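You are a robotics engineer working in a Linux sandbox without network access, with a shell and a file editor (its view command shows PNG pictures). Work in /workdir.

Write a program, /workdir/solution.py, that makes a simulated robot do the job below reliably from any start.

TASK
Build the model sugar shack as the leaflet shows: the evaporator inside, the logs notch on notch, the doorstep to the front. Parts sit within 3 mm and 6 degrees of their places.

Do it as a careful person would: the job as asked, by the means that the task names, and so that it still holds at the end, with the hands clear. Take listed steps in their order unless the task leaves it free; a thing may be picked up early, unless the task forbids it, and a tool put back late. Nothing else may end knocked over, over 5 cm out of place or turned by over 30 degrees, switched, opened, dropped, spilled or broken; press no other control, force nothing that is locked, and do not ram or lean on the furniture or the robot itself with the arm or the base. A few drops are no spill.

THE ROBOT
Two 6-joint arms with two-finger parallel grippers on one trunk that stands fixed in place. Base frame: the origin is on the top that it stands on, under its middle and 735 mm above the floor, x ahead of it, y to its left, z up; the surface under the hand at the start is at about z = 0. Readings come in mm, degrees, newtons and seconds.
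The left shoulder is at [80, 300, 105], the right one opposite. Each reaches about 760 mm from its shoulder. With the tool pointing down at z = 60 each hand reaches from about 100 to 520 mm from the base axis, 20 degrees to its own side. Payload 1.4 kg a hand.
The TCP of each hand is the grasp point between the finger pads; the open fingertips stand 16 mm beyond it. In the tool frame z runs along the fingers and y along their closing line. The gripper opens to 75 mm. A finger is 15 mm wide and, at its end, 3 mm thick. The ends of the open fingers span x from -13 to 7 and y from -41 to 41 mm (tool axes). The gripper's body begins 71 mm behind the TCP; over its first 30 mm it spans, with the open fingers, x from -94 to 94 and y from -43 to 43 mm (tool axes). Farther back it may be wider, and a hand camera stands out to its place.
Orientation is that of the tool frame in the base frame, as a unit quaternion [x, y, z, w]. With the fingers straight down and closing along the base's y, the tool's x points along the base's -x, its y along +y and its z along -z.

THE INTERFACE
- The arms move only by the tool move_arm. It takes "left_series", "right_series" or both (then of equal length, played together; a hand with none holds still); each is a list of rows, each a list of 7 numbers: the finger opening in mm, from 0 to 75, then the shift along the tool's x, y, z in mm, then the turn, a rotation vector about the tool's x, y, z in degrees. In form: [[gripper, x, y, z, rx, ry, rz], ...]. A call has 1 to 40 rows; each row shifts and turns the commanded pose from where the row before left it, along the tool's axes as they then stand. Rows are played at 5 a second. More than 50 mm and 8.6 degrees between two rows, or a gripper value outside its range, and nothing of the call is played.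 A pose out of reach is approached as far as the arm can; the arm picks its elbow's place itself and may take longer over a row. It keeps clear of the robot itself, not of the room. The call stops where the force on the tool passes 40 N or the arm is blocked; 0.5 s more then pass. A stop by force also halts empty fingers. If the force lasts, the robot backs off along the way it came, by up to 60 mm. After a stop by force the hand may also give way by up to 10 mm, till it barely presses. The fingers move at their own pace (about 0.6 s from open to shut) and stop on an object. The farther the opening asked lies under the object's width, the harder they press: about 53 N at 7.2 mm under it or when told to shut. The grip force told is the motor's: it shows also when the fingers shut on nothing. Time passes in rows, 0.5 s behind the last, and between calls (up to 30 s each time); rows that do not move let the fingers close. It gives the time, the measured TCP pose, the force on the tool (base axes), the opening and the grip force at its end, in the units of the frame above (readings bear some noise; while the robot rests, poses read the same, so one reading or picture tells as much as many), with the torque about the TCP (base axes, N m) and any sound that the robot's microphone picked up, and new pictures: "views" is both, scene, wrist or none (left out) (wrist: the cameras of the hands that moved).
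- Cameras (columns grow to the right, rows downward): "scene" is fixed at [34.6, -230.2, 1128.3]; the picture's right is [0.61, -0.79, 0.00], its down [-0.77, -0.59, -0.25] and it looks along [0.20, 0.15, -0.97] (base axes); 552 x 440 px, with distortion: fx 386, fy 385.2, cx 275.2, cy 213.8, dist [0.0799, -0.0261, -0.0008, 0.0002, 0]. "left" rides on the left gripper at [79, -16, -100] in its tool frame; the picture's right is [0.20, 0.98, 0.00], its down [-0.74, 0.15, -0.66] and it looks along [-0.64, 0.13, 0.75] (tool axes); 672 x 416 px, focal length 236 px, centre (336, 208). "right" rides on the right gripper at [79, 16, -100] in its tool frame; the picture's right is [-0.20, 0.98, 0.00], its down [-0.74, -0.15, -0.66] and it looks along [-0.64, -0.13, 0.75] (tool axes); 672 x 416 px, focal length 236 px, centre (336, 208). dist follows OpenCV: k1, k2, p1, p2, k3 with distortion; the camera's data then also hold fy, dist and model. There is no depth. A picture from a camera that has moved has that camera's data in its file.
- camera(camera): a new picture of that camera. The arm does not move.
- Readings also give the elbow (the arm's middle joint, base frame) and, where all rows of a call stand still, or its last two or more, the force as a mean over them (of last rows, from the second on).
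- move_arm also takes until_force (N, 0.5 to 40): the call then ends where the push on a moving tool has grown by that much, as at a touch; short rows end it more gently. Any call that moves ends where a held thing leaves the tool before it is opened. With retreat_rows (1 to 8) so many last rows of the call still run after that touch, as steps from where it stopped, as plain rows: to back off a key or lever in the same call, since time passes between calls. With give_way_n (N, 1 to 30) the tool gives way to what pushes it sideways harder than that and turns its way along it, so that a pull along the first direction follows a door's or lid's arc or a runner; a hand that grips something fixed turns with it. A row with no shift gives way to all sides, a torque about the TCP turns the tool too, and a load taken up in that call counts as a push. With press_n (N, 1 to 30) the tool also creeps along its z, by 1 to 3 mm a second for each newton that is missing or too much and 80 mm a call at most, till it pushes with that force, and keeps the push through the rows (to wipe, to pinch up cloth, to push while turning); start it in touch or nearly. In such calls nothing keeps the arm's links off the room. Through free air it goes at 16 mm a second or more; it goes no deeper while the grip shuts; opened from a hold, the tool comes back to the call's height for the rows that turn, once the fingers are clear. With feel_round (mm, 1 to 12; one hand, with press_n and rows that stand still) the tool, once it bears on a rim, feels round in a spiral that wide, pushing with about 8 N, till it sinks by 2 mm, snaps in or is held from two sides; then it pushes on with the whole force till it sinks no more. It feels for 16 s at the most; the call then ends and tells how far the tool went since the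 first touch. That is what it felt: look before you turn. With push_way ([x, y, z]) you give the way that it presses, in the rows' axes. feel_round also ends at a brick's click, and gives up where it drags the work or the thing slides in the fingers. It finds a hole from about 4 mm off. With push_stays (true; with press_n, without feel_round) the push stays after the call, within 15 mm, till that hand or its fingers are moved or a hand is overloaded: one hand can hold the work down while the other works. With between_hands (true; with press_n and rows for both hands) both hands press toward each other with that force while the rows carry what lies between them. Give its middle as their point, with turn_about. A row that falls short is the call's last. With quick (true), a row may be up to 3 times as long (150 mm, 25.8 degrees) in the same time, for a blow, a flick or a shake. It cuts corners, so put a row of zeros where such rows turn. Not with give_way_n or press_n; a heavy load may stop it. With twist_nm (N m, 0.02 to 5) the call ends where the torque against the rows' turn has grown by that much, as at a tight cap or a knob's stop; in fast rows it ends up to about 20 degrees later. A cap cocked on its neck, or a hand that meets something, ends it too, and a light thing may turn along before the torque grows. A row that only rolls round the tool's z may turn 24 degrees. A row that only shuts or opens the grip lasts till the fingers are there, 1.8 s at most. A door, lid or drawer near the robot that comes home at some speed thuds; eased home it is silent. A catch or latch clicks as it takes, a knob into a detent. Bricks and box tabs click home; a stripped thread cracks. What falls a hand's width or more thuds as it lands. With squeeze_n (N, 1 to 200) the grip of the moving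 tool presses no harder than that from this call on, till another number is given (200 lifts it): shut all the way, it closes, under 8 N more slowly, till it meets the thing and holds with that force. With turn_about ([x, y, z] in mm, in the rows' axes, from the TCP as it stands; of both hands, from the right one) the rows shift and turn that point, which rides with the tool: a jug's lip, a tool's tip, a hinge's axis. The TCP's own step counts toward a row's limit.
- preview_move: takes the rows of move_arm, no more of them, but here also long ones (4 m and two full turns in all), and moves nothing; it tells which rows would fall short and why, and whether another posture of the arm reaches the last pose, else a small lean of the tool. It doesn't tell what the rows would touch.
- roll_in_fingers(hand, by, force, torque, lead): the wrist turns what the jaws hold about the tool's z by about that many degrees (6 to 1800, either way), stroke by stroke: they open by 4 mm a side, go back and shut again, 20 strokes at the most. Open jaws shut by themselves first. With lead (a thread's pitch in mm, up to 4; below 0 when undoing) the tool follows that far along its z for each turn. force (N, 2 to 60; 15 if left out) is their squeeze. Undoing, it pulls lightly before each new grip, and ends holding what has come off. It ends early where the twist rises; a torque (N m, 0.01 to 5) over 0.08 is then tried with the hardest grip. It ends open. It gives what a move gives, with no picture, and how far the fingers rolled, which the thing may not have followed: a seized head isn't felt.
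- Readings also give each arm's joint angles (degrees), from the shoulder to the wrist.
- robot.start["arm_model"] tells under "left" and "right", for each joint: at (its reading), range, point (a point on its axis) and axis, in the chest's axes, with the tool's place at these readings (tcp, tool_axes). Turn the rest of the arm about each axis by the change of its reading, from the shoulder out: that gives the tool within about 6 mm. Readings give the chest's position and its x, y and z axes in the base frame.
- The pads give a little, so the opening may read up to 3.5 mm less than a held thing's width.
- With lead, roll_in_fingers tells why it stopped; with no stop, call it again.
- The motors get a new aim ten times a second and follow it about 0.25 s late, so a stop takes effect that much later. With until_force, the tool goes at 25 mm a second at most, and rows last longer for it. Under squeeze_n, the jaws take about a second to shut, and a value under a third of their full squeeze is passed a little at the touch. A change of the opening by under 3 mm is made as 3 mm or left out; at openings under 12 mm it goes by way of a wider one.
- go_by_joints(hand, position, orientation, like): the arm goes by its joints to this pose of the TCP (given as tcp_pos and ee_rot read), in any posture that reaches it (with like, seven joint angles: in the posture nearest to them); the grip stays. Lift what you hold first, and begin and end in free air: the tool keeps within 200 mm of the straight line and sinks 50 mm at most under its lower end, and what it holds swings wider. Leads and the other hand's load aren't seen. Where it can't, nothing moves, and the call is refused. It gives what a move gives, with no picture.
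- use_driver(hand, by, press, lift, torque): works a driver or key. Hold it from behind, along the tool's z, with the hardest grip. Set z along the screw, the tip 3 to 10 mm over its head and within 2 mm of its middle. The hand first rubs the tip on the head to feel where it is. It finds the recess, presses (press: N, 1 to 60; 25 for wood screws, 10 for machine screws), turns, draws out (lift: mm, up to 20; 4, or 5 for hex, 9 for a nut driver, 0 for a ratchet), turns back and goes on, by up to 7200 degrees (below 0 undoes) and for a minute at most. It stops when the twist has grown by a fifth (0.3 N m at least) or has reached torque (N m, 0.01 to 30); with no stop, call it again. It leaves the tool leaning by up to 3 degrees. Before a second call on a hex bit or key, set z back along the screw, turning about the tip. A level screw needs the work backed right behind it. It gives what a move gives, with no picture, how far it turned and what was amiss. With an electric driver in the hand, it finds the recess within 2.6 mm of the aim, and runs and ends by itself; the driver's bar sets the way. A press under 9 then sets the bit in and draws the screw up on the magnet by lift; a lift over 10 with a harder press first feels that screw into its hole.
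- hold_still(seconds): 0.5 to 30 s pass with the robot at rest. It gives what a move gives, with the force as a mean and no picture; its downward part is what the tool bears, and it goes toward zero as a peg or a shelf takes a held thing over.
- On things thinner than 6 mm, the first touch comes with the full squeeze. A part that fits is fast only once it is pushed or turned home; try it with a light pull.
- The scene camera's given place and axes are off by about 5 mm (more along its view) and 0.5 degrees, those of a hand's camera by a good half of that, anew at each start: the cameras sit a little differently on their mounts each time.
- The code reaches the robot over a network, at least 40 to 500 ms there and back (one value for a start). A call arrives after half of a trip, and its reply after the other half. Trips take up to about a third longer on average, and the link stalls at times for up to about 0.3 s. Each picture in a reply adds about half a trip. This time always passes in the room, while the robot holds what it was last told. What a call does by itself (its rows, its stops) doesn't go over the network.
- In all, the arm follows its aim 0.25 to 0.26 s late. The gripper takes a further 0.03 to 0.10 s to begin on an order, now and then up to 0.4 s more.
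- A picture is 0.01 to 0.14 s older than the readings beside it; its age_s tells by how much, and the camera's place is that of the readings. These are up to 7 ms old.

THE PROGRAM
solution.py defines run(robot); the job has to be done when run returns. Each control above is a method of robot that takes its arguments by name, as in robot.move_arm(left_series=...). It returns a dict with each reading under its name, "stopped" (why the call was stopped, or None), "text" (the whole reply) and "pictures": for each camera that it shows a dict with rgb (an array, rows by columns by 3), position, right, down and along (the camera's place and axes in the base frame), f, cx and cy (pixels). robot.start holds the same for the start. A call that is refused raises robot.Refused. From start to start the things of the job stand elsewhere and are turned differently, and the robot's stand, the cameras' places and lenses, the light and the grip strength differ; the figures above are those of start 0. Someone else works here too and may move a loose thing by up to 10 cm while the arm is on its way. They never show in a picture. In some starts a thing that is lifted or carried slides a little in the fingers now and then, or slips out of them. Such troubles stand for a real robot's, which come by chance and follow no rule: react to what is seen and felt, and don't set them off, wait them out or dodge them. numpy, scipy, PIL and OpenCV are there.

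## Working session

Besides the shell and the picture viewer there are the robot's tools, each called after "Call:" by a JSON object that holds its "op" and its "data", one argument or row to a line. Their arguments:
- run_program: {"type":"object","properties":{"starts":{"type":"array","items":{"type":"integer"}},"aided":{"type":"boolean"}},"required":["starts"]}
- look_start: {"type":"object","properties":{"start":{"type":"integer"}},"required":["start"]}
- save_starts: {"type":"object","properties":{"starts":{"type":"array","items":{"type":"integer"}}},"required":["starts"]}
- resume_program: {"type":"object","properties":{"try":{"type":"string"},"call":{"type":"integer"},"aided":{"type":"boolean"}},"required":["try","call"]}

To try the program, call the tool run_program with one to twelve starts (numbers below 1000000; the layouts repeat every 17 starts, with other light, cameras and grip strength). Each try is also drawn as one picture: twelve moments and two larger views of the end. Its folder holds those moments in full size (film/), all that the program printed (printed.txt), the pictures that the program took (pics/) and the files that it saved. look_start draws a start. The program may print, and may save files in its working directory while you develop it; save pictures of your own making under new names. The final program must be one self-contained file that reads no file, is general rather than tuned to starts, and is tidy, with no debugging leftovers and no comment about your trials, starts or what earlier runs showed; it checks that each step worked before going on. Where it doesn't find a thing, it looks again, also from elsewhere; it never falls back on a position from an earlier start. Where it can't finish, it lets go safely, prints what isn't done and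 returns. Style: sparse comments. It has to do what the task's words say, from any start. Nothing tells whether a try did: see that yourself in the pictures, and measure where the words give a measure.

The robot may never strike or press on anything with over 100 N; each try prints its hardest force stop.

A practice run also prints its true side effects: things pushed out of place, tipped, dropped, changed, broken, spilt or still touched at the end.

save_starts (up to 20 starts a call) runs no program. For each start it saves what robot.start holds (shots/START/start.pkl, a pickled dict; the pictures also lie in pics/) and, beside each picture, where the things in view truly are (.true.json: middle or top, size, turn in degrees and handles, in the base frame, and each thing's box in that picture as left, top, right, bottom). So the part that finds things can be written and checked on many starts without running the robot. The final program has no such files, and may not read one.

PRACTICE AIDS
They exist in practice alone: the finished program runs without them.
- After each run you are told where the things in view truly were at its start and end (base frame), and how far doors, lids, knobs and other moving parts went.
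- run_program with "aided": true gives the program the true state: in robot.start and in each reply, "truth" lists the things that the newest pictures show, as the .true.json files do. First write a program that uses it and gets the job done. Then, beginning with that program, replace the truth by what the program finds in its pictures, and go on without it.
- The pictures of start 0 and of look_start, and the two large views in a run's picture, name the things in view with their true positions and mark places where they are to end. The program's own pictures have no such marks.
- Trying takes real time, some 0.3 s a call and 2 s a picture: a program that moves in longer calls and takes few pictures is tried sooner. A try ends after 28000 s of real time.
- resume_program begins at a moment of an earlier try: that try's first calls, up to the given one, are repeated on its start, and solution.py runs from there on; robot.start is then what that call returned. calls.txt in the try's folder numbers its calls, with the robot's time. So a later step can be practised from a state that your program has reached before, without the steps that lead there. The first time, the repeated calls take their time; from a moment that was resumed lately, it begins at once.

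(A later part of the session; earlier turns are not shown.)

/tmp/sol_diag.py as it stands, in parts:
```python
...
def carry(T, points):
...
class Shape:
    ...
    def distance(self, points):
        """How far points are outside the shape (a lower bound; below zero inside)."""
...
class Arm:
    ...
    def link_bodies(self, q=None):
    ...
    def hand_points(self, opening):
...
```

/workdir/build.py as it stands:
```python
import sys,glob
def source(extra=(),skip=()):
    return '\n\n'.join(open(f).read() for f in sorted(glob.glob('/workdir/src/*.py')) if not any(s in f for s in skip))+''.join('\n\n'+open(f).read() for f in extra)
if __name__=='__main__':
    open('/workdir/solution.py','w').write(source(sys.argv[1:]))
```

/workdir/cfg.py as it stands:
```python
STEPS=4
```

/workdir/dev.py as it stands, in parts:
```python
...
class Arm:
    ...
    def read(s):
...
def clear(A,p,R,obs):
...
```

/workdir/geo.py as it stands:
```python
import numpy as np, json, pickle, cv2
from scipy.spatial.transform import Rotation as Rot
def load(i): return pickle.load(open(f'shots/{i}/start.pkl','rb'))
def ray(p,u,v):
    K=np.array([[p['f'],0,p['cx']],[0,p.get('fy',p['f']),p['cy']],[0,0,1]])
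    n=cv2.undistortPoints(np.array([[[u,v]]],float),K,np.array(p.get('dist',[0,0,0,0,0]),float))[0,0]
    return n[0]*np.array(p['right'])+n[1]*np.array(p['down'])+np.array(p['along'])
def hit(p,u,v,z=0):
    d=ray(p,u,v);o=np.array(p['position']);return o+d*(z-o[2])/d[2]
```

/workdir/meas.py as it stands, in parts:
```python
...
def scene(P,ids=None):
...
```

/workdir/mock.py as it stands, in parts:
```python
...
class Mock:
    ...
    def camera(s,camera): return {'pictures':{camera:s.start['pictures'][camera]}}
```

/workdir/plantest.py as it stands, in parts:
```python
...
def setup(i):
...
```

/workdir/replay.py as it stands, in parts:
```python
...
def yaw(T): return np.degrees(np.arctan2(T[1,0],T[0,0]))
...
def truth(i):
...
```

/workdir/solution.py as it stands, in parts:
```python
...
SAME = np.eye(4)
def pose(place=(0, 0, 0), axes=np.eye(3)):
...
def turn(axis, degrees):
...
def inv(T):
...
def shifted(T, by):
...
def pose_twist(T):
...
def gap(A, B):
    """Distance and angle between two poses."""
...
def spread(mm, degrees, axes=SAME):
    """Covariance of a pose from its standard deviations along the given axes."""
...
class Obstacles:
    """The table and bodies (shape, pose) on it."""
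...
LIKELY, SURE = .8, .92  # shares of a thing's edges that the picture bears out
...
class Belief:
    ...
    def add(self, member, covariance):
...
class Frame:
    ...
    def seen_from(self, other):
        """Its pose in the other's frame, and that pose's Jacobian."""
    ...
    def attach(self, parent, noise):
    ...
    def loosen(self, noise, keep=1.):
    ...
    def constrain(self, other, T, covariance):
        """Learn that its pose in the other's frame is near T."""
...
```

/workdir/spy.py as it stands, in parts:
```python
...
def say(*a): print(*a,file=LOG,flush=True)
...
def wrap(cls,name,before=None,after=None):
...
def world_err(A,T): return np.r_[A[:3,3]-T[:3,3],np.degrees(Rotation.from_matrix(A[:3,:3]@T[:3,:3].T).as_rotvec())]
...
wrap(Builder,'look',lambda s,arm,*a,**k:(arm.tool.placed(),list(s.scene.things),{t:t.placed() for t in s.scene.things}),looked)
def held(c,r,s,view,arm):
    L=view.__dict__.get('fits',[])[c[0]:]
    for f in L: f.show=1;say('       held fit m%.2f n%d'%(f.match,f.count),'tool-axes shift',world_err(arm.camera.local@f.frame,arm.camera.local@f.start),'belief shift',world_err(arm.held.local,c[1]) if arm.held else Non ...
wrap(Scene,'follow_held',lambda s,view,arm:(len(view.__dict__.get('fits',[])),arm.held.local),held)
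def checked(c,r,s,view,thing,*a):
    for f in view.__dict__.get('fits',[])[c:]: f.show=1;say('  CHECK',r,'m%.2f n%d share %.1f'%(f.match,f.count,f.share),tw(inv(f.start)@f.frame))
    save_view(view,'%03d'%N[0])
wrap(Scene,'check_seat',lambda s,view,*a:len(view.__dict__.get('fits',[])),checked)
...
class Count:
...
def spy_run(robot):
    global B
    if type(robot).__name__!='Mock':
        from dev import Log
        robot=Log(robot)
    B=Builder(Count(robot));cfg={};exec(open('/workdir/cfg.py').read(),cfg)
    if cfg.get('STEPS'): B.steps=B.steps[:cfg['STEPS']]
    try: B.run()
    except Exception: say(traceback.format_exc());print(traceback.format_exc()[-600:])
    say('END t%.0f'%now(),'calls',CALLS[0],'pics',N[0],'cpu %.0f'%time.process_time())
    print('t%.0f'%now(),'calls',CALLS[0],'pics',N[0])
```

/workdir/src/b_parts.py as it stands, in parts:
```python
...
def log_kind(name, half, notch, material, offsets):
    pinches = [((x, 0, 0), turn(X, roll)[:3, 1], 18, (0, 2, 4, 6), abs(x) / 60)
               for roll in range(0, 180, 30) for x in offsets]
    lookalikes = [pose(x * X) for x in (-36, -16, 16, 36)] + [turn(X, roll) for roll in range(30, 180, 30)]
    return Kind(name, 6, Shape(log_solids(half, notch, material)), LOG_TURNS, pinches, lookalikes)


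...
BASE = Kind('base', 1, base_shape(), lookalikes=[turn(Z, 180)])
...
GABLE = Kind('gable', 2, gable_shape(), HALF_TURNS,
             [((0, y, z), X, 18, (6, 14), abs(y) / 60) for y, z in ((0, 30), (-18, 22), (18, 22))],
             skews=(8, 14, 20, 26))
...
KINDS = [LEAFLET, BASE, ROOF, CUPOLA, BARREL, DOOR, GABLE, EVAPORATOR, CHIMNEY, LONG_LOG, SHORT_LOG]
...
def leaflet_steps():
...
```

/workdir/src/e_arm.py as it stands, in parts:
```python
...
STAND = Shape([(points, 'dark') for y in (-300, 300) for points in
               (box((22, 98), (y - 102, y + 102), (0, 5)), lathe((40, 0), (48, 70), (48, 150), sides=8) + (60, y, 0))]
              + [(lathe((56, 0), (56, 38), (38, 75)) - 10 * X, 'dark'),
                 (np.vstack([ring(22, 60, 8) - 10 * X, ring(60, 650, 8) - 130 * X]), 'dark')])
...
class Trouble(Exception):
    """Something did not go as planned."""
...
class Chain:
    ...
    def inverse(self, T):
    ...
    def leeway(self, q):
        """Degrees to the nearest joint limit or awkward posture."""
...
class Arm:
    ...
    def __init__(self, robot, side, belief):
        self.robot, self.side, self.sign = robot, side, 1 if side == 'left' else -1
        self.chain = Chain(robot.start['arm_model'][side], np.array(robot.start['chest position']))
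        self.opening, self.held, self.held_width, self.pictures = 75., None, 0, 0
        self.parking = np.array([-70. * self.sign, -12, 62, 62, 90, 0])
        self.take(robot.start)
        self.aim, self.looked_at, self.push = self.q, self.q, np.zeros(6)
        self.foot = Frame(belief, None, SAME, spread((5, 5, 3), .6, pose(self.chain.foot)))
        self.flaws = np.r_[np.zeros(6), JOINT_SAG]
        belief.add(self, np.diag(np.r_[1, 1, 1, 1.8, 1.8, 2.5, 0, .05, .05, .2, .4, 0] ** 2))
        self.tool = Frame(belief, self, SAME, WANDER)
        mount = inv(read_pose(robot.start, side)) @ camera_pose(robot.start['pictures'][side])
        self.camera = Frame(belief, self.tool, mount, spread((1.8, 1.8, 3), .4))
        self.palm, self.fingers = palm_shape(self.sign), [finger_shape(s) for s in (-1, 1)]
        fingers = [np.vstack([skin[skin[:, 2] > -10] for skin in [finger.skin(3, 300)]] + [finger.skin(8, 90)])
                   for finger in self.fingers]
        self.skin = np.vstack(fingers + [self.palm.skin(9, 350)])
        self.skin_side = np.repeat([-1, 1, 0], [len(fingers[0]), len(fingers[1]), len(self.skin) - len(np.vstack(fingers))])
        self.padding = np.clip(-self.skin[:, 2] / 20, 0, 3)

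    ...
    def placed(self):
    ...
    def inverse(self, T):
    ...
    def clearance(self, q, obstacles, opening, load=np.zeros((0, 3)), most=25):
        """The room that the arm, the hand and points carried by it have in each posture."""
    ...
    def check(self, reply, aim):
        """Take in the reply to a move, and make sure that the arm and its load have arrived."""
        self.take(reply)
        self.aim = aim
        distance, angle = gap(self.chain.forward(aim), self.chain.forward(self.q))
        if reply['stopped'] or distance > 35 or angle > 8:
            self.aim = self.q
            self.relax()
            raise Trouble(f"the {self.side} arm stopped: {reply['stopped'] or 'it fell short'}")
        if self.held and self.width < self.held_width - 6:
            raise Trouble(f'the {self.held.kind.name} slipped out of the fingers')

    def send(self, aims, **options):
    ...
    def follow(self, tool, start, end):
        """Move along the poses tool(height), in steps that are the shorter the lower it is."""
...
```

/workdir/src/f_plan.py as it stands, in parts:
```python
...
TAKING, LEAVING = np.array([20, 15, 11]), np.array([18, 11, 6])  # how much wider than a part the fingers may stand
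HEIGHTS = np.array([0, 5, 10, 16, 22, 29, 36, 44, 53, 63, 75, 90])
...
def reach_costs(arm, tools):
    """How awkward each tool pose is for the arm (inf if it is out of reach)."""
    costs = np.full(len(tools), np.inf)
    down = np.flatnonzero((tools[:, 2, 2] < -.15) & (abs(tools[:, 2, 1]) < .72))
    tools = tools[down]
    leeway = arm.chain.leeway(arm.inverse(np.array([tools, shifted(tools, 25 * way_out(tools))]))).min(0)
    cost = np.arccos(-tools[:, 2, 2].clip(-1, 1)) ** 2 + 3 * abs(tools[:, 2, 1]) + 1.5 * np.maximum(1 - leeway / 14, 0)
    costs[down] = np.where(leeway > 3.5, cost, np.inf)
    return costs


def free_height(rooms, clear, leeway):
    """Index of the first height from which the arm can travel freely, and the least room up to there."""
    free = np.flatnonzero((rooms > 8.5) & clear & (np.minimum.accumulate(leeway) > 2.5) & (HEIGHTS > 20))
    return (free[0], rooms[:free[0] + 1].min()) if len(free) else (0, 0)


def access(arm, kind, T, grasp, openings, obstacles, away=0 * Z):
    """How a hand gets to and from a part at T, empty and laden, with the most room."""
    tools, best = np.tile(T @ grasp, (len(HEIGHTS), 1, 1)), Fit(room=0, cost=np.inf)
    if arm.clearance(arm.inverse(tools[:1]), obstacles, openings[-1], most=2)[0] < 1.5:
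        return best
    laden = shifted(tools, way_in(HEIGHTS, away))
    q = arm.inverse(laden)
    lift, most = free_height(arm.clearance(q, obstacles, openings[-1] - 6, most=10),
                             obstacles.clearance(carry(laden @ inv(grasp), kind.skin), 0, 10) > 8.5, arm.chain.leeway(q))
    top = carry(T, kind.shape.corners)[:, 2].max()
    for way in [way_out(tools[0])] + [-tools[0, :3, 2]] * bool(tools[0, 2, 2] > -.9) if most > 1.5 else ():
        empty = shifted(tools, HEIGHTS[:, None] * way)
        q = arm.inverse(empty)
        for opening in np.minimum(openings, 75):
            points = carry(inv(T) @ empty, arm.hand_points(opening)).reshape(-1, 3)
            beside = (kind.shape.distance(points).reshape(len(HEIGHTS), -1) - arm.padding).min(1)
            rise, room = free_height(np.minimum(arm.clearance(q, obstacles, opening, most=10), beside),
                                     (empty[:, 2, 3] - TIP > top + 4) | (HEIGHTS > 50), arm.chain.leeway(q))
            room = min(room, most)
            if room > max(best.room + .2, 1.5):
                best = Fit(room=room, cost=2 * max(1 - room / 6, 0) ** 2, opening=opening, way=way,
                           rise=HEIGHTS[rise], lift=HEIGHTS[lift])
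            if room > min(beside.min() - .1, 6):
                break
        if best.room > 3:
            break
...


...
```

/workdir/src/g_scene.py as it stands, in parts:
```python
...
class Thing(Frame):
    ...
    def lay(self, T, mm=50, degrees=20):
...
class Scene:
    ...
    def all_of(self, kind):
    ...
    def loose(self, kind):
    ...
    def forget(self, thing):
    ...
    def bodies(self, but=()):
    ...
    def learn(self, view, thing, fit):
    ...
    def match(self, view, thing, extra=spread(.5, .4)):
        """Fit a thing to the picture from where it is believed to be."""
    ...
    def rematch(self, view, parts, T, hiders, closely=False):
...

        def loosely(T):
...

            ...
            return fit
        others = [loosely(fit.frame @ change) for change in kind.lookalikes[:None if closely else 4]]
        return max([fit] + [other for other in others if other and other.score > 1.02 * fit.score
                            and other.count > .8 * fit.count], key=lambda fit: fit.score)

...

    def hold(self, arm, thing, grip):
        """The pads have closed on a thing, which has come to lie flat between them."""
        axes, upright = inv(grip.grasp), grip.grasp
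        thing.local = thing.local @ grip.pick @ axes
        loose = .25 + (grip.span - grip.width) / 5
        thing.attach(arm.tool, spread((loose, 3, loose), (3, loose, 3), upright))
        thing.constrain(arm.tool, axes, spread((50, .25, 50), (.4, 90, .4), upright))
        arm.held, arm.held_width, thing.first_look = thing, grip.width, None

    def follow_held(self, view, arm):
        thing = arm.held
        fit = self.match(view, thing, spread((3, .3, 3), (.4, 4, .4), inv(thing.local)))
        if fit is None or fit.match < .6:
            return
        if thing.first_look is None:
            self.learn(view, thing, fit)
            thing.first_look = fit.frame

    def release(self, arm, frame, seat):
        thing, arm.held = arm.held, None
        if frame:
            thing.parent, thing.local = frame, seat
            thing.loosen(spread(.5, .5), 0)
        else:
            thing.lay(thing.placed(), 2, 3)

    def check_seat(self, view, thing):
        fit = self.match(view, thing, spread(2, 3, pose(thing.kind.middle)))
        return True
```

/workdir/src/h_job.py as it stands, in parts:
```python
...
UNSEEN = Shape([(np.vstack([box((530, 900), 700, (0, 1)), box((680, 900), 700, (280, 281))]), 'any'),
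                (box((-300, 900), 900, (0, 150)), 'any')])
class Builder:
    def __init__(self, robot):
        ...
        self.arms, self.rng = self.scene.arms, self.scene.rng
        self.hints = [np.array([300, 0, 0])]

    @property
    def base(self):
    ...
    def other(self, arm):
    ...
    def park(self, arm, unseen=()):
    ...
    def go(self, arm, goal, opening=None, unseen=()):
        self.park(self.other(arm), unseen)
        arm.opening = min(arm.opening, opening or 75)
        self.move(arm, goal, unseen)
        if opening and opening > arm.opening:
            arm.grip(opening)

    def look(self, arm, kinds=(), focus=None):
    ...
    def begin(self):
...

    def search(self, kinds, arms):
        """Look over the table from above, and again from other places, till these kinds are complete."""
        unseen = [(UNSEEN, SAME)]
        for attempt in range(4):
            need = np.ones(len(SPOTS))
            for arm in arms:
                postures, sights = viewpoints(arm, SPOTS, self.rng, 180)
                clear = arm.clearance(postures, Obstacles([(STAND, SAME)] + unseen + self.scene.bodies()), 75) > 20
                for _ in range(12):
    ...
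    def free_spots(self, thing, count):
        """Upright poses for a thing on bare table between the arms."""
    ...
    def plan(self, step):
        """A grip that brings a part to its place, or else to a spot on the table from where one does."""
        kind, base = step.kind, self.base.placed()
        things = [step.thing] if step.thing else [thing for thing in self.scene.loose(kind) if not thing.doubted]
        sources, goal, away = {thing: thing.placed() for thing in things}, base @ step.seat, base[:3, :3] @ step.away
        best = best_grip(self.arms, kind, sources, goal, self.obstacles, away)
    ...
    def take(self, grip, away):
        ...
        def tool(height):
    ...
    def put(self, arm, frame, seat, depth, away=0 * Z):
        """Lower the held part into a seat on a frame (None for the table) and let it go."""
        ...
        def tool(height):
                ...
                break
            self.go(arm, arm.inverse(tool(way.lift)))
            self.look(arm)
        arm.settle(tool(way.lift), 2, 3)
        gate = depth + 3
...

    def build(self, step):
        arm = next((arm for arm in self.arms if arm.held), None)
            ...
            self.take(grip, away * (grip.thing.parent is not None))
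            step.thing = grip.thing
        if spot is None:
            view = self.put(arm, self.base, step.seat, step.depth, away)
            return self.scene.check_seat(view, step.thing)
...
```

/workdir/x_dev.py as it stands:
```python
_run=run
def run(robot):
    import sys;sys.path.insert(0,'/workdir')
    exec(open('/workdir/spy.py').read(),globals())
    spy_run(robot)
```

```bash
cd /workdir && ls runs/015_start0 && cat rl.py && python3 - <<'EOF'
s=open('src/b_parts.py').read()
s=s.replace("""    lookalikes = [pose(x * X) for x in (-36, -16, 16, 36)] + [turn(X, roll) for roll in range(30, 180, 30)]
""","""    lookalikes = [pose(x * X) for x in (-36, -16, 16, 36)] + [turn(X, roll) for roll in range(30, 180, 30)]
""")
open('src/b_parts.py','w').write(s)

s=open('src/g_scene.py').read()
s=s.replace("""        others = [loosely(fit.frame @ change) for change in kind.lookalikes[:None if closely else 4]]
""","""        doubtful = closely and (kind in self.upset or fit.match < .85)
        others = [loosely(fit.frame @ change) for change in kind.lookalikes[:None if doubtful else 4]]
""")
old=s[s.index("    def hold(self"):]
new='''    def hold(self, arm, thing, grip):
        """The pads have closed on a thing, which has come to lie flat between them."""
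        axes, play = inv(grip.grasp), .25 + (grip.span - grip.width) / 5
        thing.local = thing.local @ grip.pick @ axes
        thing.attach(arm.tool, spread((play, 3, play), (3, play, 3), grip.grasp))
        thing.constrain(arm.tool, axes, spread((50, .25, 50), (.4, 90, .4), grip.grasp))
        arm.held, arm.held_width, thing.in_hand = thing, grip.width, None

    def follow_held(self, view, arm):
        """Learn how a thing lies in the fingers, at first and whenever it has slid."""
        thing = arm.held
        slide = spread((3, .1, 3), (.15, 4, .15), inv(thing.local))
        fits = [self.match(view, thing, slide)]
        if fits[0] and fits[0].match < SURE:
            fits.append(self.match(view, thing, 12 * slide))
        fit = max(filter(None, fits), key=lambda fit: fit.score, default=None)
        if fit is None or fit.match < .6:
            return
        if thing.in_hand is not None:
            change = pose_twist(inv(thing.in_hand) @ fit.frame)
            if change @ fit.information @ change < .2 * fit.count * fit.score:
                return
        if thing.in_hand is not None or gap(fit.frame, thing.seen_from(view.camera)[0])[0] > 3:
            thing.loosen(slide)
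        self.learn(view, thing, fit)
        thing.in_hand = fit.frame

    def release(self, arm, frame, seat):
        thing, arm.held = arm.held, None
        if frame:
            thing.parent, thing.local = frame, seat
            thing.loosen(spread(.5, .5), 0)
        else:
            thing.lay(thing.placed(), 2, 3)

    def lose(self, thing):
        """A thing has fallen, and may lie any way up."""
        self.upset.add(thing.kind)
        self.forget(thing)

    def check_seat(self, view, thing):
        fit = self.match(view, thing, spread(2, 3, pose(thing.kind.middle)))
        return True
'''
s=s.replace(old,new)
open('src/g_scene.py','w').write(s)

s=open('src/e_arm.py').read()
s=s.replace("""        if self.held and self.width < self.held_width - 6:
            raise Trouble(f'the {self.held.kind.name} slipped out of the fingers')
""","""        if self.has_dropped():
            raise Trouble(f'the {self.held.kind.name} slipped out of the fingers')

    def has_dropped(self):
        return self.held and self.width < self.held_width - 5.5
""")
s=s.replace("self.opening, self.held, self.held_width, self.pictures = 75., None, 0, 0","self.opening, self.held, self.held_width, self.pictures, self.shunned = 75., None, 0, 0, []")
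open('src/e_arm.py','w').write(s)

s=open('src/f_plan.py').read()
s=s.replace("""    costs[down] = np.where(leeway > 3.5, cost, np.inf)
""","""    for T in arm.shunned:
        cost += np.exp(-np.linalg.norm((tools - T) * (2, 2, 2, .05), axis=(1, 2)) ** 2)
    costs[down] = np.where(leeway > 3.5, cost, np.inf)
""")
open('src/f_plan.py','w').write(s)

s=open('src/h_job.py').read()
s=s.replace("""        self.park(self.other(arm), unseen)
        arm.opening = min(arm.opening, opening or 75)
""","""        self.park(self.other(arm), unseen)
        opening = None if arm.held else opening
        arm.opening = min(arm.opening, opening or 75)
""")
s=s.replace("""    def search(self, kinds, arms):
        \"\"\"Look over the table from above, and again from other places, till these kinds are complete.\"\"\"
        unseen = [(UNSEEN, SAME)]
""","""    def search(self, kinds, arms, unseen=()):
        \"\"\"Look over the table from above, and again from other places, till these kinds are complete.\"\"\"
""")
s=s.replace("Obstacles([(STAND, SAME)] + unseen + self.scene.bodies()), 75) > 20","Obstacles([(STAND, SAME), *unseen] + self.scene.bodies([arm.held])), 75) > 20")
s=s.replace("""        things = [step.thing] if step.thing else [thing for thing in self.scene.loose(kind) if not thing.doubted]
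""","""        things = [thing for thing in self.scene.loose(kind) if not thing.doubted]
        things = [step.thing] if step.thing in self.scene.things and not step.thing.doubted else things
        if not things:
            raise Trouble(f'no {kind.name} is to be found')
""")
s=s.replace("""        for attempt in range(4):
            way = access(arm, kind, thing.placed(), grip.pick,""","""        self.tried = arm, thing.placed() @ grip.pick
        for attempt in range(4):
            way = access(arm, kind, thing.placed(), grip.pick,""")
s=s.replace("""            self.go(arm, arm.inverse(tool(way.lift)))
            self.look(arm)
""","""            self.tried = arm, tool(0)
            self.go(arm, arm.inverse(tool(way.lift)))
            self.look(arm)
            if frame and frame.doubted:
                raise Trouble('the base is not where it was')
""")
old=s[s.index("    def build(self"):]
new='''    def set_down(self, arm):
        """Put what the hand holds on the table."""
        thing, obstacles = arm.held, self.obstacles(arm, arm.held)
        grasp, spots = inv(thing.local), np.array(list(self.free_spots(thing, 150)))
        costs = reach_costs(arm, spots @ grasp) + np.linalg.norm((spots - thing.placed())[:, :3, 3], axis=1) / 400
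        for k in np.argsort(costs)[:np.isfinite(costs).sum()]:
            if access(arm, thing.kind, spots[k], grasp, arm.held_width + LEAVING, obstacles).room > 4:
                return self.put(arm, None, spots[k], 0)
        raise Trouble(f'there is no room to set the {thing.kind.name} down')

    def build(self, step):
        arm = next((arm for arm in self.arms if arm.held), None)
        away, spot = self.base.placed()[:3, :3] @ step.away, None
        if arm is None:
            grip = self.plan(step)
            arm, spot = grip.arm, grip.spot
            self.take(grip, away * (grip.thing.parent is not None))
            step.thing = grip.thing
        step.thing = arm.held
        if spot is None:
            view = self.put(arm, self.base, step.seat, step.depth, away)
            return self.scene.check_seat(view, step.thing)
        self.put(arm, None, spot, 0)
        return False

    def recover(self, again):
        """After trouble: get clear, find what is amiss, and set down a part that keeps making trouble."""
        if self.tried:
            self.tried[0].shunned.append(self.tried[1])
        self.tried = None
        for arm in self.arms:
            if arm.has_dropped():
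                thing, arm.held = arm.held, None
                self.hints = [thing.placed()[:3, 3] * (1, 1, 0)]
                self.scene.lose(thing)
            start = arm.tool.placed()
            if (arm.clearance(arm.q[None], self.obstacles(arm, arm.held), arm.width)[0] < 6
                    and arm.chain.leeway(arm.inverse(shifted(start, 25 * Z))) > 1):
                arm.follow(lambda height: shifted(start, height * Z), 0, 25)
        missing = self.scene.missing()
        if missing:
            self.search(missing, sorted(self.arms, key=lambda arm: (bool(arm.held), abs(arm.q - arm.parking).max() < 4)))
        for arm in self.arms:
            if arm.held and again:
                self.set_down(arm)

    def complete(self, step):
        troubles = 0
        for attempt in range(10):
            try:
                if troubles:
                    self.recover(troubles % 2 == 0)
                if self.build(step):
                    return True
            except (Trouble, self.robot.Refused) as trouble:
                print(trouble)
                troubles += 1
        return False

    def run(self):
        self.begin()
        self.search(KINDS, self.arms[::-1], [(UNSEEN, SAME)])
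        for step in self.steps:
            for arm in self.arms:
                arm.shunned.clear()
            if not self.complete(step):
                return
        for arm in self.arms:
            self.park(arm)


def run(robot):
    Builder(robot).run()
'''
s=s.replace(old,new)
s=s.replace("        self.hints = [np.array([300, 0, 0])]\n","        self.hints, self.tried = [np.array([300, 0, 0])], None\n")
s=s.replace("            step.thing = grip.thing\n        step.thing = arm.held\n","        step.thing = arm.held\n")
open('src/h_job.py','w').write(s)

s=open('spy.py').read()
old=s[s.index("def held("):s.index("def checked")]
new='''def held(c,r,s,view,arm):
    L=view.__dict__.get('fits',[])[c[0]:]
    for f in L:
        f.show=1;d=pose_twist(inv(c[2])@f.frame) if c[2] is not None else np.zeros(6)
        say('       held fit m%.2f n%d px%.2f'%(f.match,f.count,np.sqrt(d@f.information@d/f.count/f.score)),'tool-axes shift',world_err(arm.camera.local@f.frame,arm.camera.local@f.start),'belief shift',world_err(arm.held.local,c[1]) if arm.held else None)
wrap(Scene,'follow_held',lambda s,view,arm:(len(view.__dict__.get('fits',[])),arm.held.local,arm.held.in_hand),held)
'''
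s=s.replace(old,new)
s=s.replace("    B=Builder(Count(robot))","    if os.path.exists('/workdir/solution.py') and not os.path.exists('used.py'):\n        for a,b in(('solution.py','used.py'),('spy.py','used_spy.py')): open(b,'w').write(open('/workdir/'+a).read())\n    B=Builder(Count(robot))")
open('spy.py','w').write(s)
EOF
echo "STEPS=0" > cfg.py; python3 build.py x_dev.py && time python3 mocktest.py 1 5 16 13 2>&1 | grep -v "^the\|^no " | cut -c1-330
```

```text
calls.txt
film
film.png
out.pkl
pics
printed.txt
solution.py
import pickle,glob,cv2,numpy as np,os
def runlog(d):
    if not os.path.exists(d): d=glob.glob(f'/workdir/runs/{d}*')[0]
    f=open(d+'/log.pkl','rb');out=[]
    while True:
        try: out.append(pickle.load(f))
        except EOFError: break
    files={}
    for x in sorted(glob.glob(d+'/pics/*.png')):
        im=cv2.imread(x)[:,:,::-1].copy(); files[int(im.sum())]=(x,im)
    for n,kw,o in out:
        for c,p in (o.get('pictures') or {}).items():
            if p['sum'] in files: p['file'],p['rgb']=files[p['sum']]
    return out
def pics(L,cam=None):
    return [(o,c,p) for n,kw,o in L for c,p in (o.get('pictures') or {}).items() if (cam is None or c==cam) and 'rgb' in p]
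t940 calls 898 pics 116
1 ['END t940 calls 898 pics 116 cpu 19'] ['gable', 'cupola'] max plan cpu 1.3
t900 calls 852 pics 112
16 ['END t900 calls 852 pics 112 cpu 43'] ['cupola'] max plan cpu 4.3
t982 calls 928 pics 120
13 ['END t982 calls 928 pics 120 cpu 87'] ['short', 'short', 'short'] max plan cpu 9.9
t631 calls 597 pics 83
5 [' TROUBLE no hand can bring the gable to its place call 597', ' TROUBLE no hand can bring the gable to its place call 597', ' TROUBLE no hand can bring the gable to its place call 597', ' TROUBLE no hand can bring the gable to its place call 597', ' TROUBLE no hand can bring the gable to its place call 597', ' TROUBLE no hand
real	5m8.080s
user	6m29.905s
sys	0m3.108s
```

```bash
cd /workdir && sed -i "/used.py/,+1d" spy.py && python3 - <<'EOF'
from plantest import *
S=setup(5);base=S.all_of(BASE)[0]
print([(t.kind.name,t.placed()[:2,3].round(),round(yaw(t.placed()))) for t in S.things if t.kind.count<3])
for st in leaflet_steps()[:14]:
    t=S.loose(st.kind)[0];t.parent,t.local=base,st.seat
for t in S.loose(GABLE):
  O=Obstacles([(STAND,SAME)]+S.bodies([t]))
  for arm in S.arms[1:]:
    c=reach_costs(arm,t.placed()@GABLE.picks);print(arm.side,np.sort(c)[:5],np.isfinite(c).sum())
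    for k in np.argsort(c)[:4]:
        g=GABLE.grips[k];print(g.span,(t.placed()@g.pick)[:3,2],access(arm,GABLE,t.placed(),g.pick,g.span+TAKING,O))
for n in (14,15):
  for arm in S.arms:
    c=np.array([reach_costs(arm,base.placed()@leaflet_steps()[n].seat@s@GABLE.grasps) for s in GABLE.symmetries]);print(n,arm.side,np.sort(c.ravel())[:3])
EOF
grep PLAN /tmp/mock5/trace.txt | tail -2
```

```text
[('leaflet', array([557.,  64.]), -89), ('base', array([162., -35.]), -88), ('roof', array([393.,  40.]), -79), ('cupola', array([ 494., -323.]), 125), ('barrel', array([ 390., -279.]), -85), ('door', array([ 292., -160.]), 33), ('gable', array([ 126., -307.]), 177), ('gable', array([ 651., -375.]), -122), ('evaporator', array([ 239., -249.]), -166), ('chimney', array([ 370., -430.]), 153)]
right [0.12 0.12 0.24 0.27 0.27] 582
18.0 [-0.02 -0.34 -0.94] namespace(room=0, cost=inf)
18.0 [ 0.02  0.34 -0.94] namespace(room=0, cost=inf)
18.0 [ 0.02  0.34 -0.94] namespace(room=0, cost=inf)
18.0 [-0.03 -0.5  -0.87] namespace(room=0, cost=inf)
right [0.49 0.49 0.49 0.49 0.49] 85
18.0 [ 0.55 -0.34 -0.77] namespace(room=np.float64(8.400000000000036), cost=0, opening=np.float64(38.0), way=array([-0., -0.,  1.]), rise=np.int64(44), lift=np.int64(22))
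18.0 [ 0.55 -0.34 -0.77] namespace(room=np.float64(6.775224922789391), cost=0, opening=np.float64(38.0), way=array([-0.55,  0.34,  0.77]), rise=np.int64(53), lift=np.int64(22))
18.0 [ 0.55 -0.34 -0.77] namespace(room=np.float64(6.775224946061481), cost=0, opening=np.float64(38.0), way=array([-0., -0.,  1.]), rise=np.int64(53), lift=np.int64(22))
18.0 [ 0.55 -0.34 -0.77] namespace(room=np.float64(9.500000000000078), cost=0, opening=np.float64(38.0), way=array([-0., -0.,  1.]), rise=np.int64(44), lift=np.int64(22))
14 left [0.03 0.03 0.03]
14 right [0.03 0.03 0.03]
15 left [0.27 0.27 0.27]
15 right [0.03 0.03 0.03]
 PLAN long log left cost 0.8 at [516. 238.   9.] grasp [-3.  0. 16.] w 18 18.0 tilt 10 spot None cpu 0.4
 PLAN gable right cost 1.5 at [ 651. -375.    0.] grasp [-0. 17. 24.] w 18 18.0 tilt 40 spot None cpu 0.3
```

```bash
cd /workdir && python3 - <<'EOF'
from plantest import *
S=setup(5);base=S.all_of(BASE)[0]
for st in leaflet_steps()[:14]:
    t=S.loose(st.kind)[0];t.parent,t.local=base,st.seat
t=S.loose(GABLE)[0];print(t.placed()[:3,3])
for arm in S.arms:
  o=S.arms[S.arms[0] is arm]
  for name,O in (('stand',Obstacles([(STAND,SAME)]+S.bodies([t]))),('all',Obstacles([(STAND,SAME)]+S.bodies([t])+o.link_bodies(o.parking))),('things',Obstacles(S.bodies([t])))):
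    c=reach_costs(arm,t.placed()@GABLE.picks);n=0;print(arm.side,name,np.isfinite(c).sum())
    for k in np.argsort(c)[:np.isfinite(c).sum()]:
        g=GABLE.grips[k];a=access(arm,GABLE,t.placed(),g.pick,g.span+TAKING,O)
        if a.room and n<2: n+=1;print('   ',c[k].round(1),g.span,(t.placed()@g.pick)[:3,2],a.room,a.opening)
print(STAND.distance(carry(t.placed(),GABLE.skin)).min())
print([x for x in truth(5) if x['name']=='gable'])
import geo
im=geo.load(5)['pictures']['scene']['rgb'];cv2.imwrite('view/a.png',cv2.resize(im[230:420,230:470,::-1],None,fx=4,fy=4,interpolation=cv2.INTER_CUBIC))
EOF
```

```text
[ 126.23 -306.86    0.  ]
left stand 77
left all 77
left things 77
    0.5 18.0 [-0.04 -0.64 -0.77] 8.399999999999936 38.0
    0.5 18.0 [-0.04 -0.64 -0.77] 5.693316663074242 38.0
right stand 582
right all 582
right things 582
    0.1 18.0 [-0.02 -0.34 -0.94] 6.792179015779208 38.0
    0.1 18.0 [ 0.02  0.34 -0.94] 6.7921804205749545 38.0
15.027395323698201
[{'name': 'gable', 'centre': [654.0, -373.0, 24.0], 'size': [18.0, 110.0, 49.0], 'yaw': -122.0, 'tilt': 0, 'foot_top_z': [0.0, 49.0], 'box': [426, 268, 477, 289]}, {'name': 'gable', 'centre': [132.0, -308.0, 24.0], 'size': [18.0, 110.0, 49.0], 'yaw': 177.0, 'tilt': 0, 'foot_top_z': [0.0, 49.0], 'box': [227, 339, 252, 382]}]
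```

View /workdir/view/a.png

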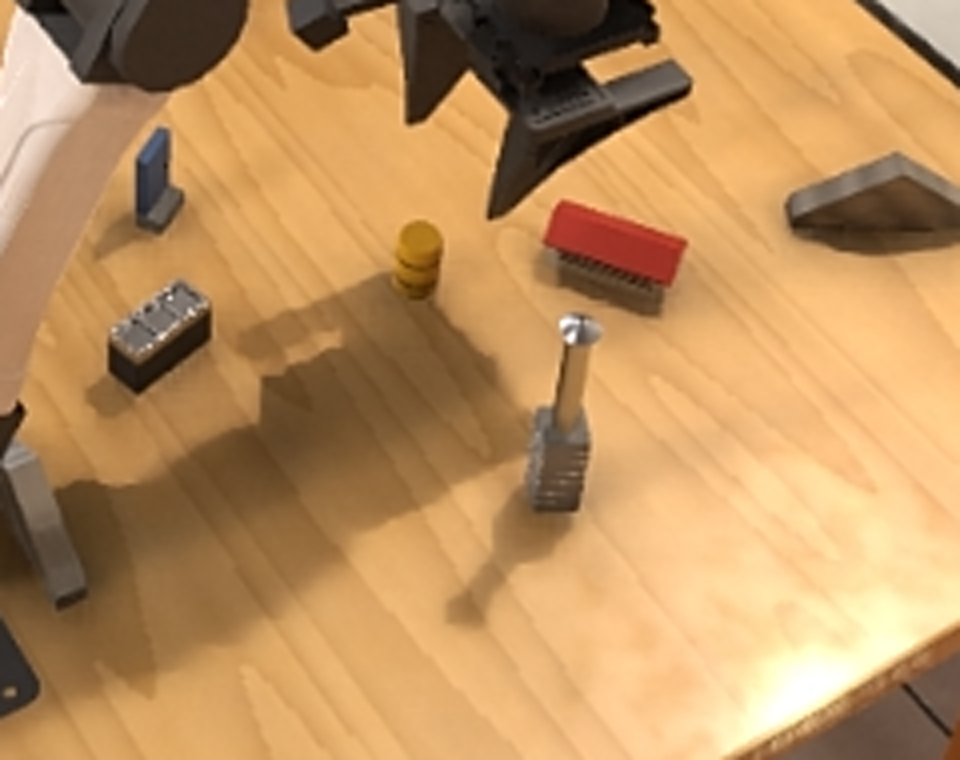

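```bash
cd /workdir && python3 - <<'EOF'
from plantest import *
S=setup(5);base=S.all_of(BASE)[0]
t=S.loose(GABLE)[0]
for arm in S.arms:
    c=reach_costs(arm,t.placed()@GABLE.picks);R=[]
    for k in np.flatnonzero(np.isfinite(c)):
        g=GABLE.grips[k];T=t.placed()@g.pick;q=arm.inverse(T[None]);P=carry(T,arm.hand_points(g.span+11));d=STAND.distance(P)-arm.padding
        R.append((d.min(),P[:,2].min(),arm.clearance(q,Obstacles([(STAND,SAME)]),g.span+11)[0],c[k],g.span,T[:3,2],arm.hand_points(g.span+11)[d.argmin()],P[d.argmin()],q[0]))
    for r in sorted(R,key=lambda r:-min(r[0],r[1]))[:6]: print(arm.side,*[np.round(x,1) for x in r])
import geo
from mont import mont
L=[]
for i in (0,3,5,15):
    im=geo.load(i)['pictures']['scene']['rgb'];L.append(cv2.resize(im[270:390,240:380,::-1],None,fx=3,fy=3,interpolation=cv2.INTER_CUBIC))
cv2.imwrite('view/a.png',np.vstack([np.hstack(L[:2]),np.hstack(L[2:])]))
EOF
ls runs/010_start0/film | head -3
```

```text
left 2.9 5.4 2.9 1.6 30.0 [-0.3 -0.6 -0.7] [  7.  -23.5  16. ] [ 102.2 -286.    21.5] [76.  53.3 55.6 33.1 63.7 -1.1]
left 1.1 2.7 1.1 2.0 33.6 [-0.4 -0.6 -0.7] [  7.  -25.3  16. ] [ 100.6 -285.9   24.9] [74.4 55.3 53.1 34.2 58.1  1.3]
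left 0.2 -0.3 -0.3 1.6 30.0 [-0.3 -0.6 -0.7] [-22.7 -37.5 -32. ] [ 106.2 -283.2   73. ] [76.4 54.8 54.  33.  63.9 -0.7]
left -0.8 10.7 -0.8 2.9 33.6 [-0.4 -0.6 -0.7] [  7.  -25.3  16. ] [  99.6 -303.9   32.9] [75.  62.  38.6 41.7 58.5  1.9]
left -1.1 13.4 -1.1 1.7 30.0 [-0.3 -0.6 -0.7] [-18.3 -44.1 -48.9] [ 105.6 -281.8   98.5] [76.6 59.5 42.  40.2 64.  -0.6]
left -1.3 -2.8 -2.8 2.0 33.6 [-0.4 -0.6 -0.7] [  7.  -25.3  16. ] [  97.7 -290.9   19.4] [74.9 56.8 51.6 34.  58.4  1.7]
right 7.1 13.5 7.1 0.7 18.0 [ 0.   0.6 -0.8] [  7.  -19.    7.3] [ 106.4 -320.1   28.5] [ 71.6   6.4 142.7  69.1 103.8 -16.9]
right 5.7 7.4 5.7 0.5 18.0 [ 0.   0.6 -0.8] [  7.  -20.    1.6] [ 105.5 -318.6   26.8] [ 71.    6.6 144.4  67.1 104.2 -17.4]
right 5.3 10.9 5.3 1.3 22.8 [-0.1  0.6 -0.8] [  7.  -21.    9.5] [ 105.4 -318.7   29.8] [ 67.4   8.2 141.2  70.3 100.7 -24.9]
right 5.1 11.1 5.1 0.9 22.8 [-0.1  0.5 -0.9] [  7.  -21.4   7.3] [ 105.1 -319.    30.7] [ 63.3  -3.  143.9  69.2  98.4 -29.8]
right 4.7 7.6 4.6 1.7 26.4 [-0.2 -0.6 -0.7] [  7.   26.2 -10. ] [ 107.1 -280.2   47.6] [-57.    9.2 141.2  71.1  80.8  31.4]
right 4.5 10.9 4.5 1.2 22.8 [-0.1 -0.6 -0.8] [  7.   24.4 -10. ] [ 106.3 -280.2   45. ] [-60.    7.1 142.5  70.   78.7  25.6]
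00_0s.png
01_24s.png
02_47s.png
```

View /workdir/runs/010_start0/film.png

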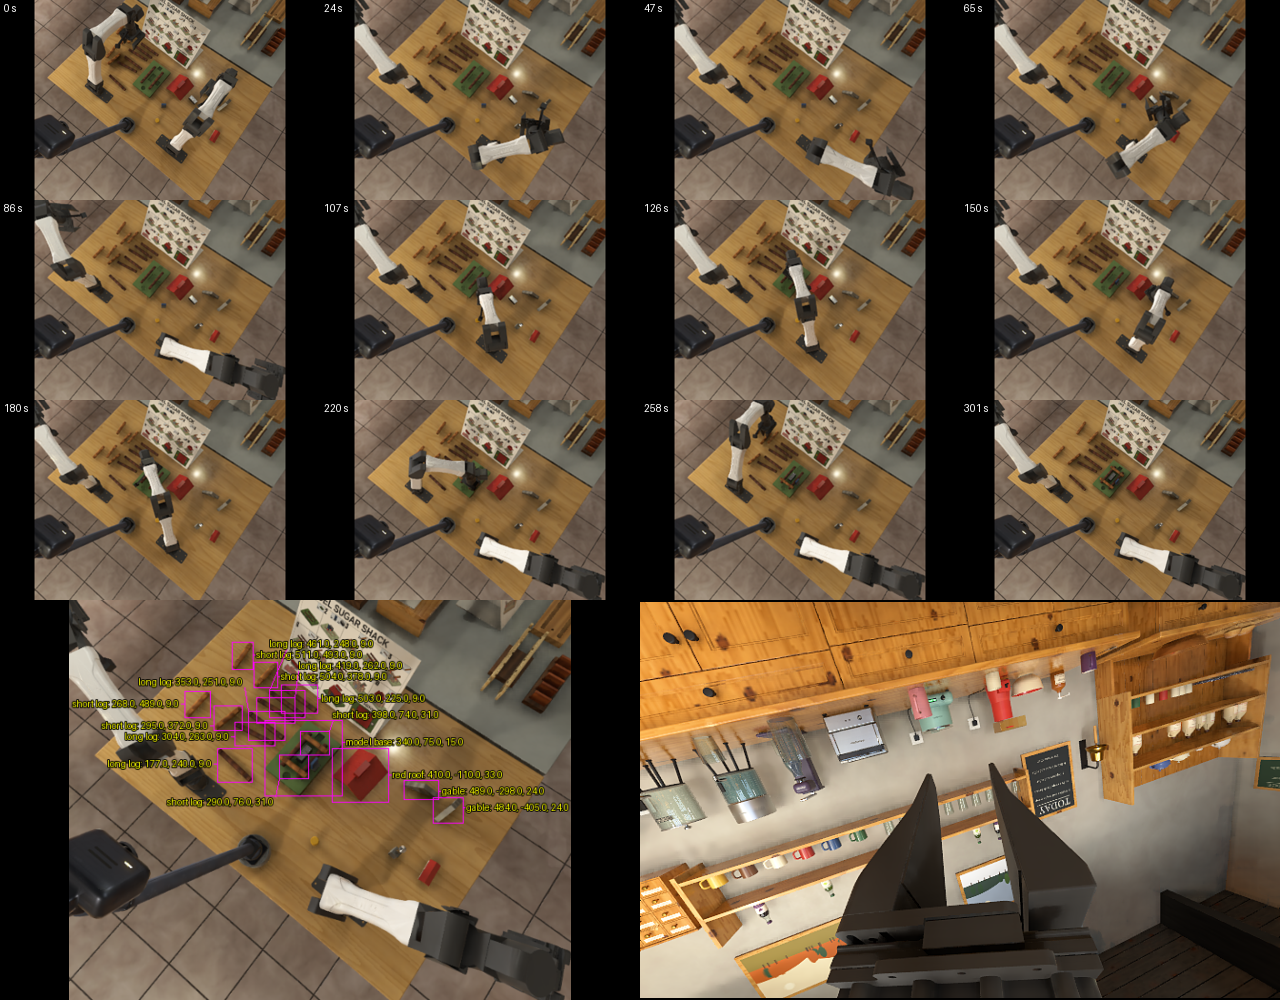

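```bash
cd /workdir && python3 - <<'EOF'
s=open('src/f_plan.py').read()
old=s[s.index("def free_height"):s.index("def access")]
new='''def free_height(rooms, clear, leeway):
    """Index of the first height from which the arm can travel freely, and the least room up to there."""
    ample = rooms * (clear & (np.minimum.accumulate(leeway) > 2.5) & (HEIGHTS > 20))
    first = np.argmax(ample > min(8.5, ample.max() - .5))
    return first, min(rooms[:first + 1].min(), ample[first] - 2.5)


'''
s=s.replace(old,new)
open('src/f_plan.py','w').write(s)
EOF
python3 build.py x_dev.py && time python3 plantest.py 5 0 6 16 && time timeout 400 python3 mocktest.py 5 2>&1 | grep -v "^the\|^no " | cut -c1-330
```

```text
 0 doR0.1 evR0.3 shL0.3 shL0.3 loL0.7 loL1.3 shL0.2 shL0.3 loL0.2 loL0.7 shL0.3 shL0.5 loL0.3 loL0.6 gaR0.2 gaR0.5 roL0.5 cuR1.0 baR0.4 chR2.2 7s
 5 doR0.0 evR0.0 shL0.3 shL0.3 loL0.7 loL1.0 shL0.2 shL0.2 loL0.3 loL0.7 shL0.2 shL0.7 loL0.3 loL0.8 gaR1.5 gaR1.4 roL0.2 cuR0.3 baL1.6 chR0.9 8s
 6 doR0.1 evR0.3 shL0.3 shL0.4 loL0.7 loL1.3 shL0.2 shL0.4 loL0.3 loL0.8 shL0.3 shL0.5 loL0.3 loL0.9 gaR0.2 ga-XXX roR0.6 cuL0.6 baR0.8 chR2.5 5s
16 doR0.0 evR0.0 shL0.3 shL0.3 loL0.7 loL1.0 shL0.2 shL0.2 loL0.2 loL0.5 shL0.3 shL0.9 loL0.2 loL0.6 gaR0.2 gaR0.2 roL0.5 cu-XXX baL0.6 chR1.8 6s
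t888 calls 825 pics 108
5 ['END t888 calls 825 pics 108 cpu 20'] [] max plan cpu 1.3
real	0m16.805s
user	0m28.980s
sys	0m0.136s

real	0m23.278s
user	0m22.536s
sys	0m0.723s
```

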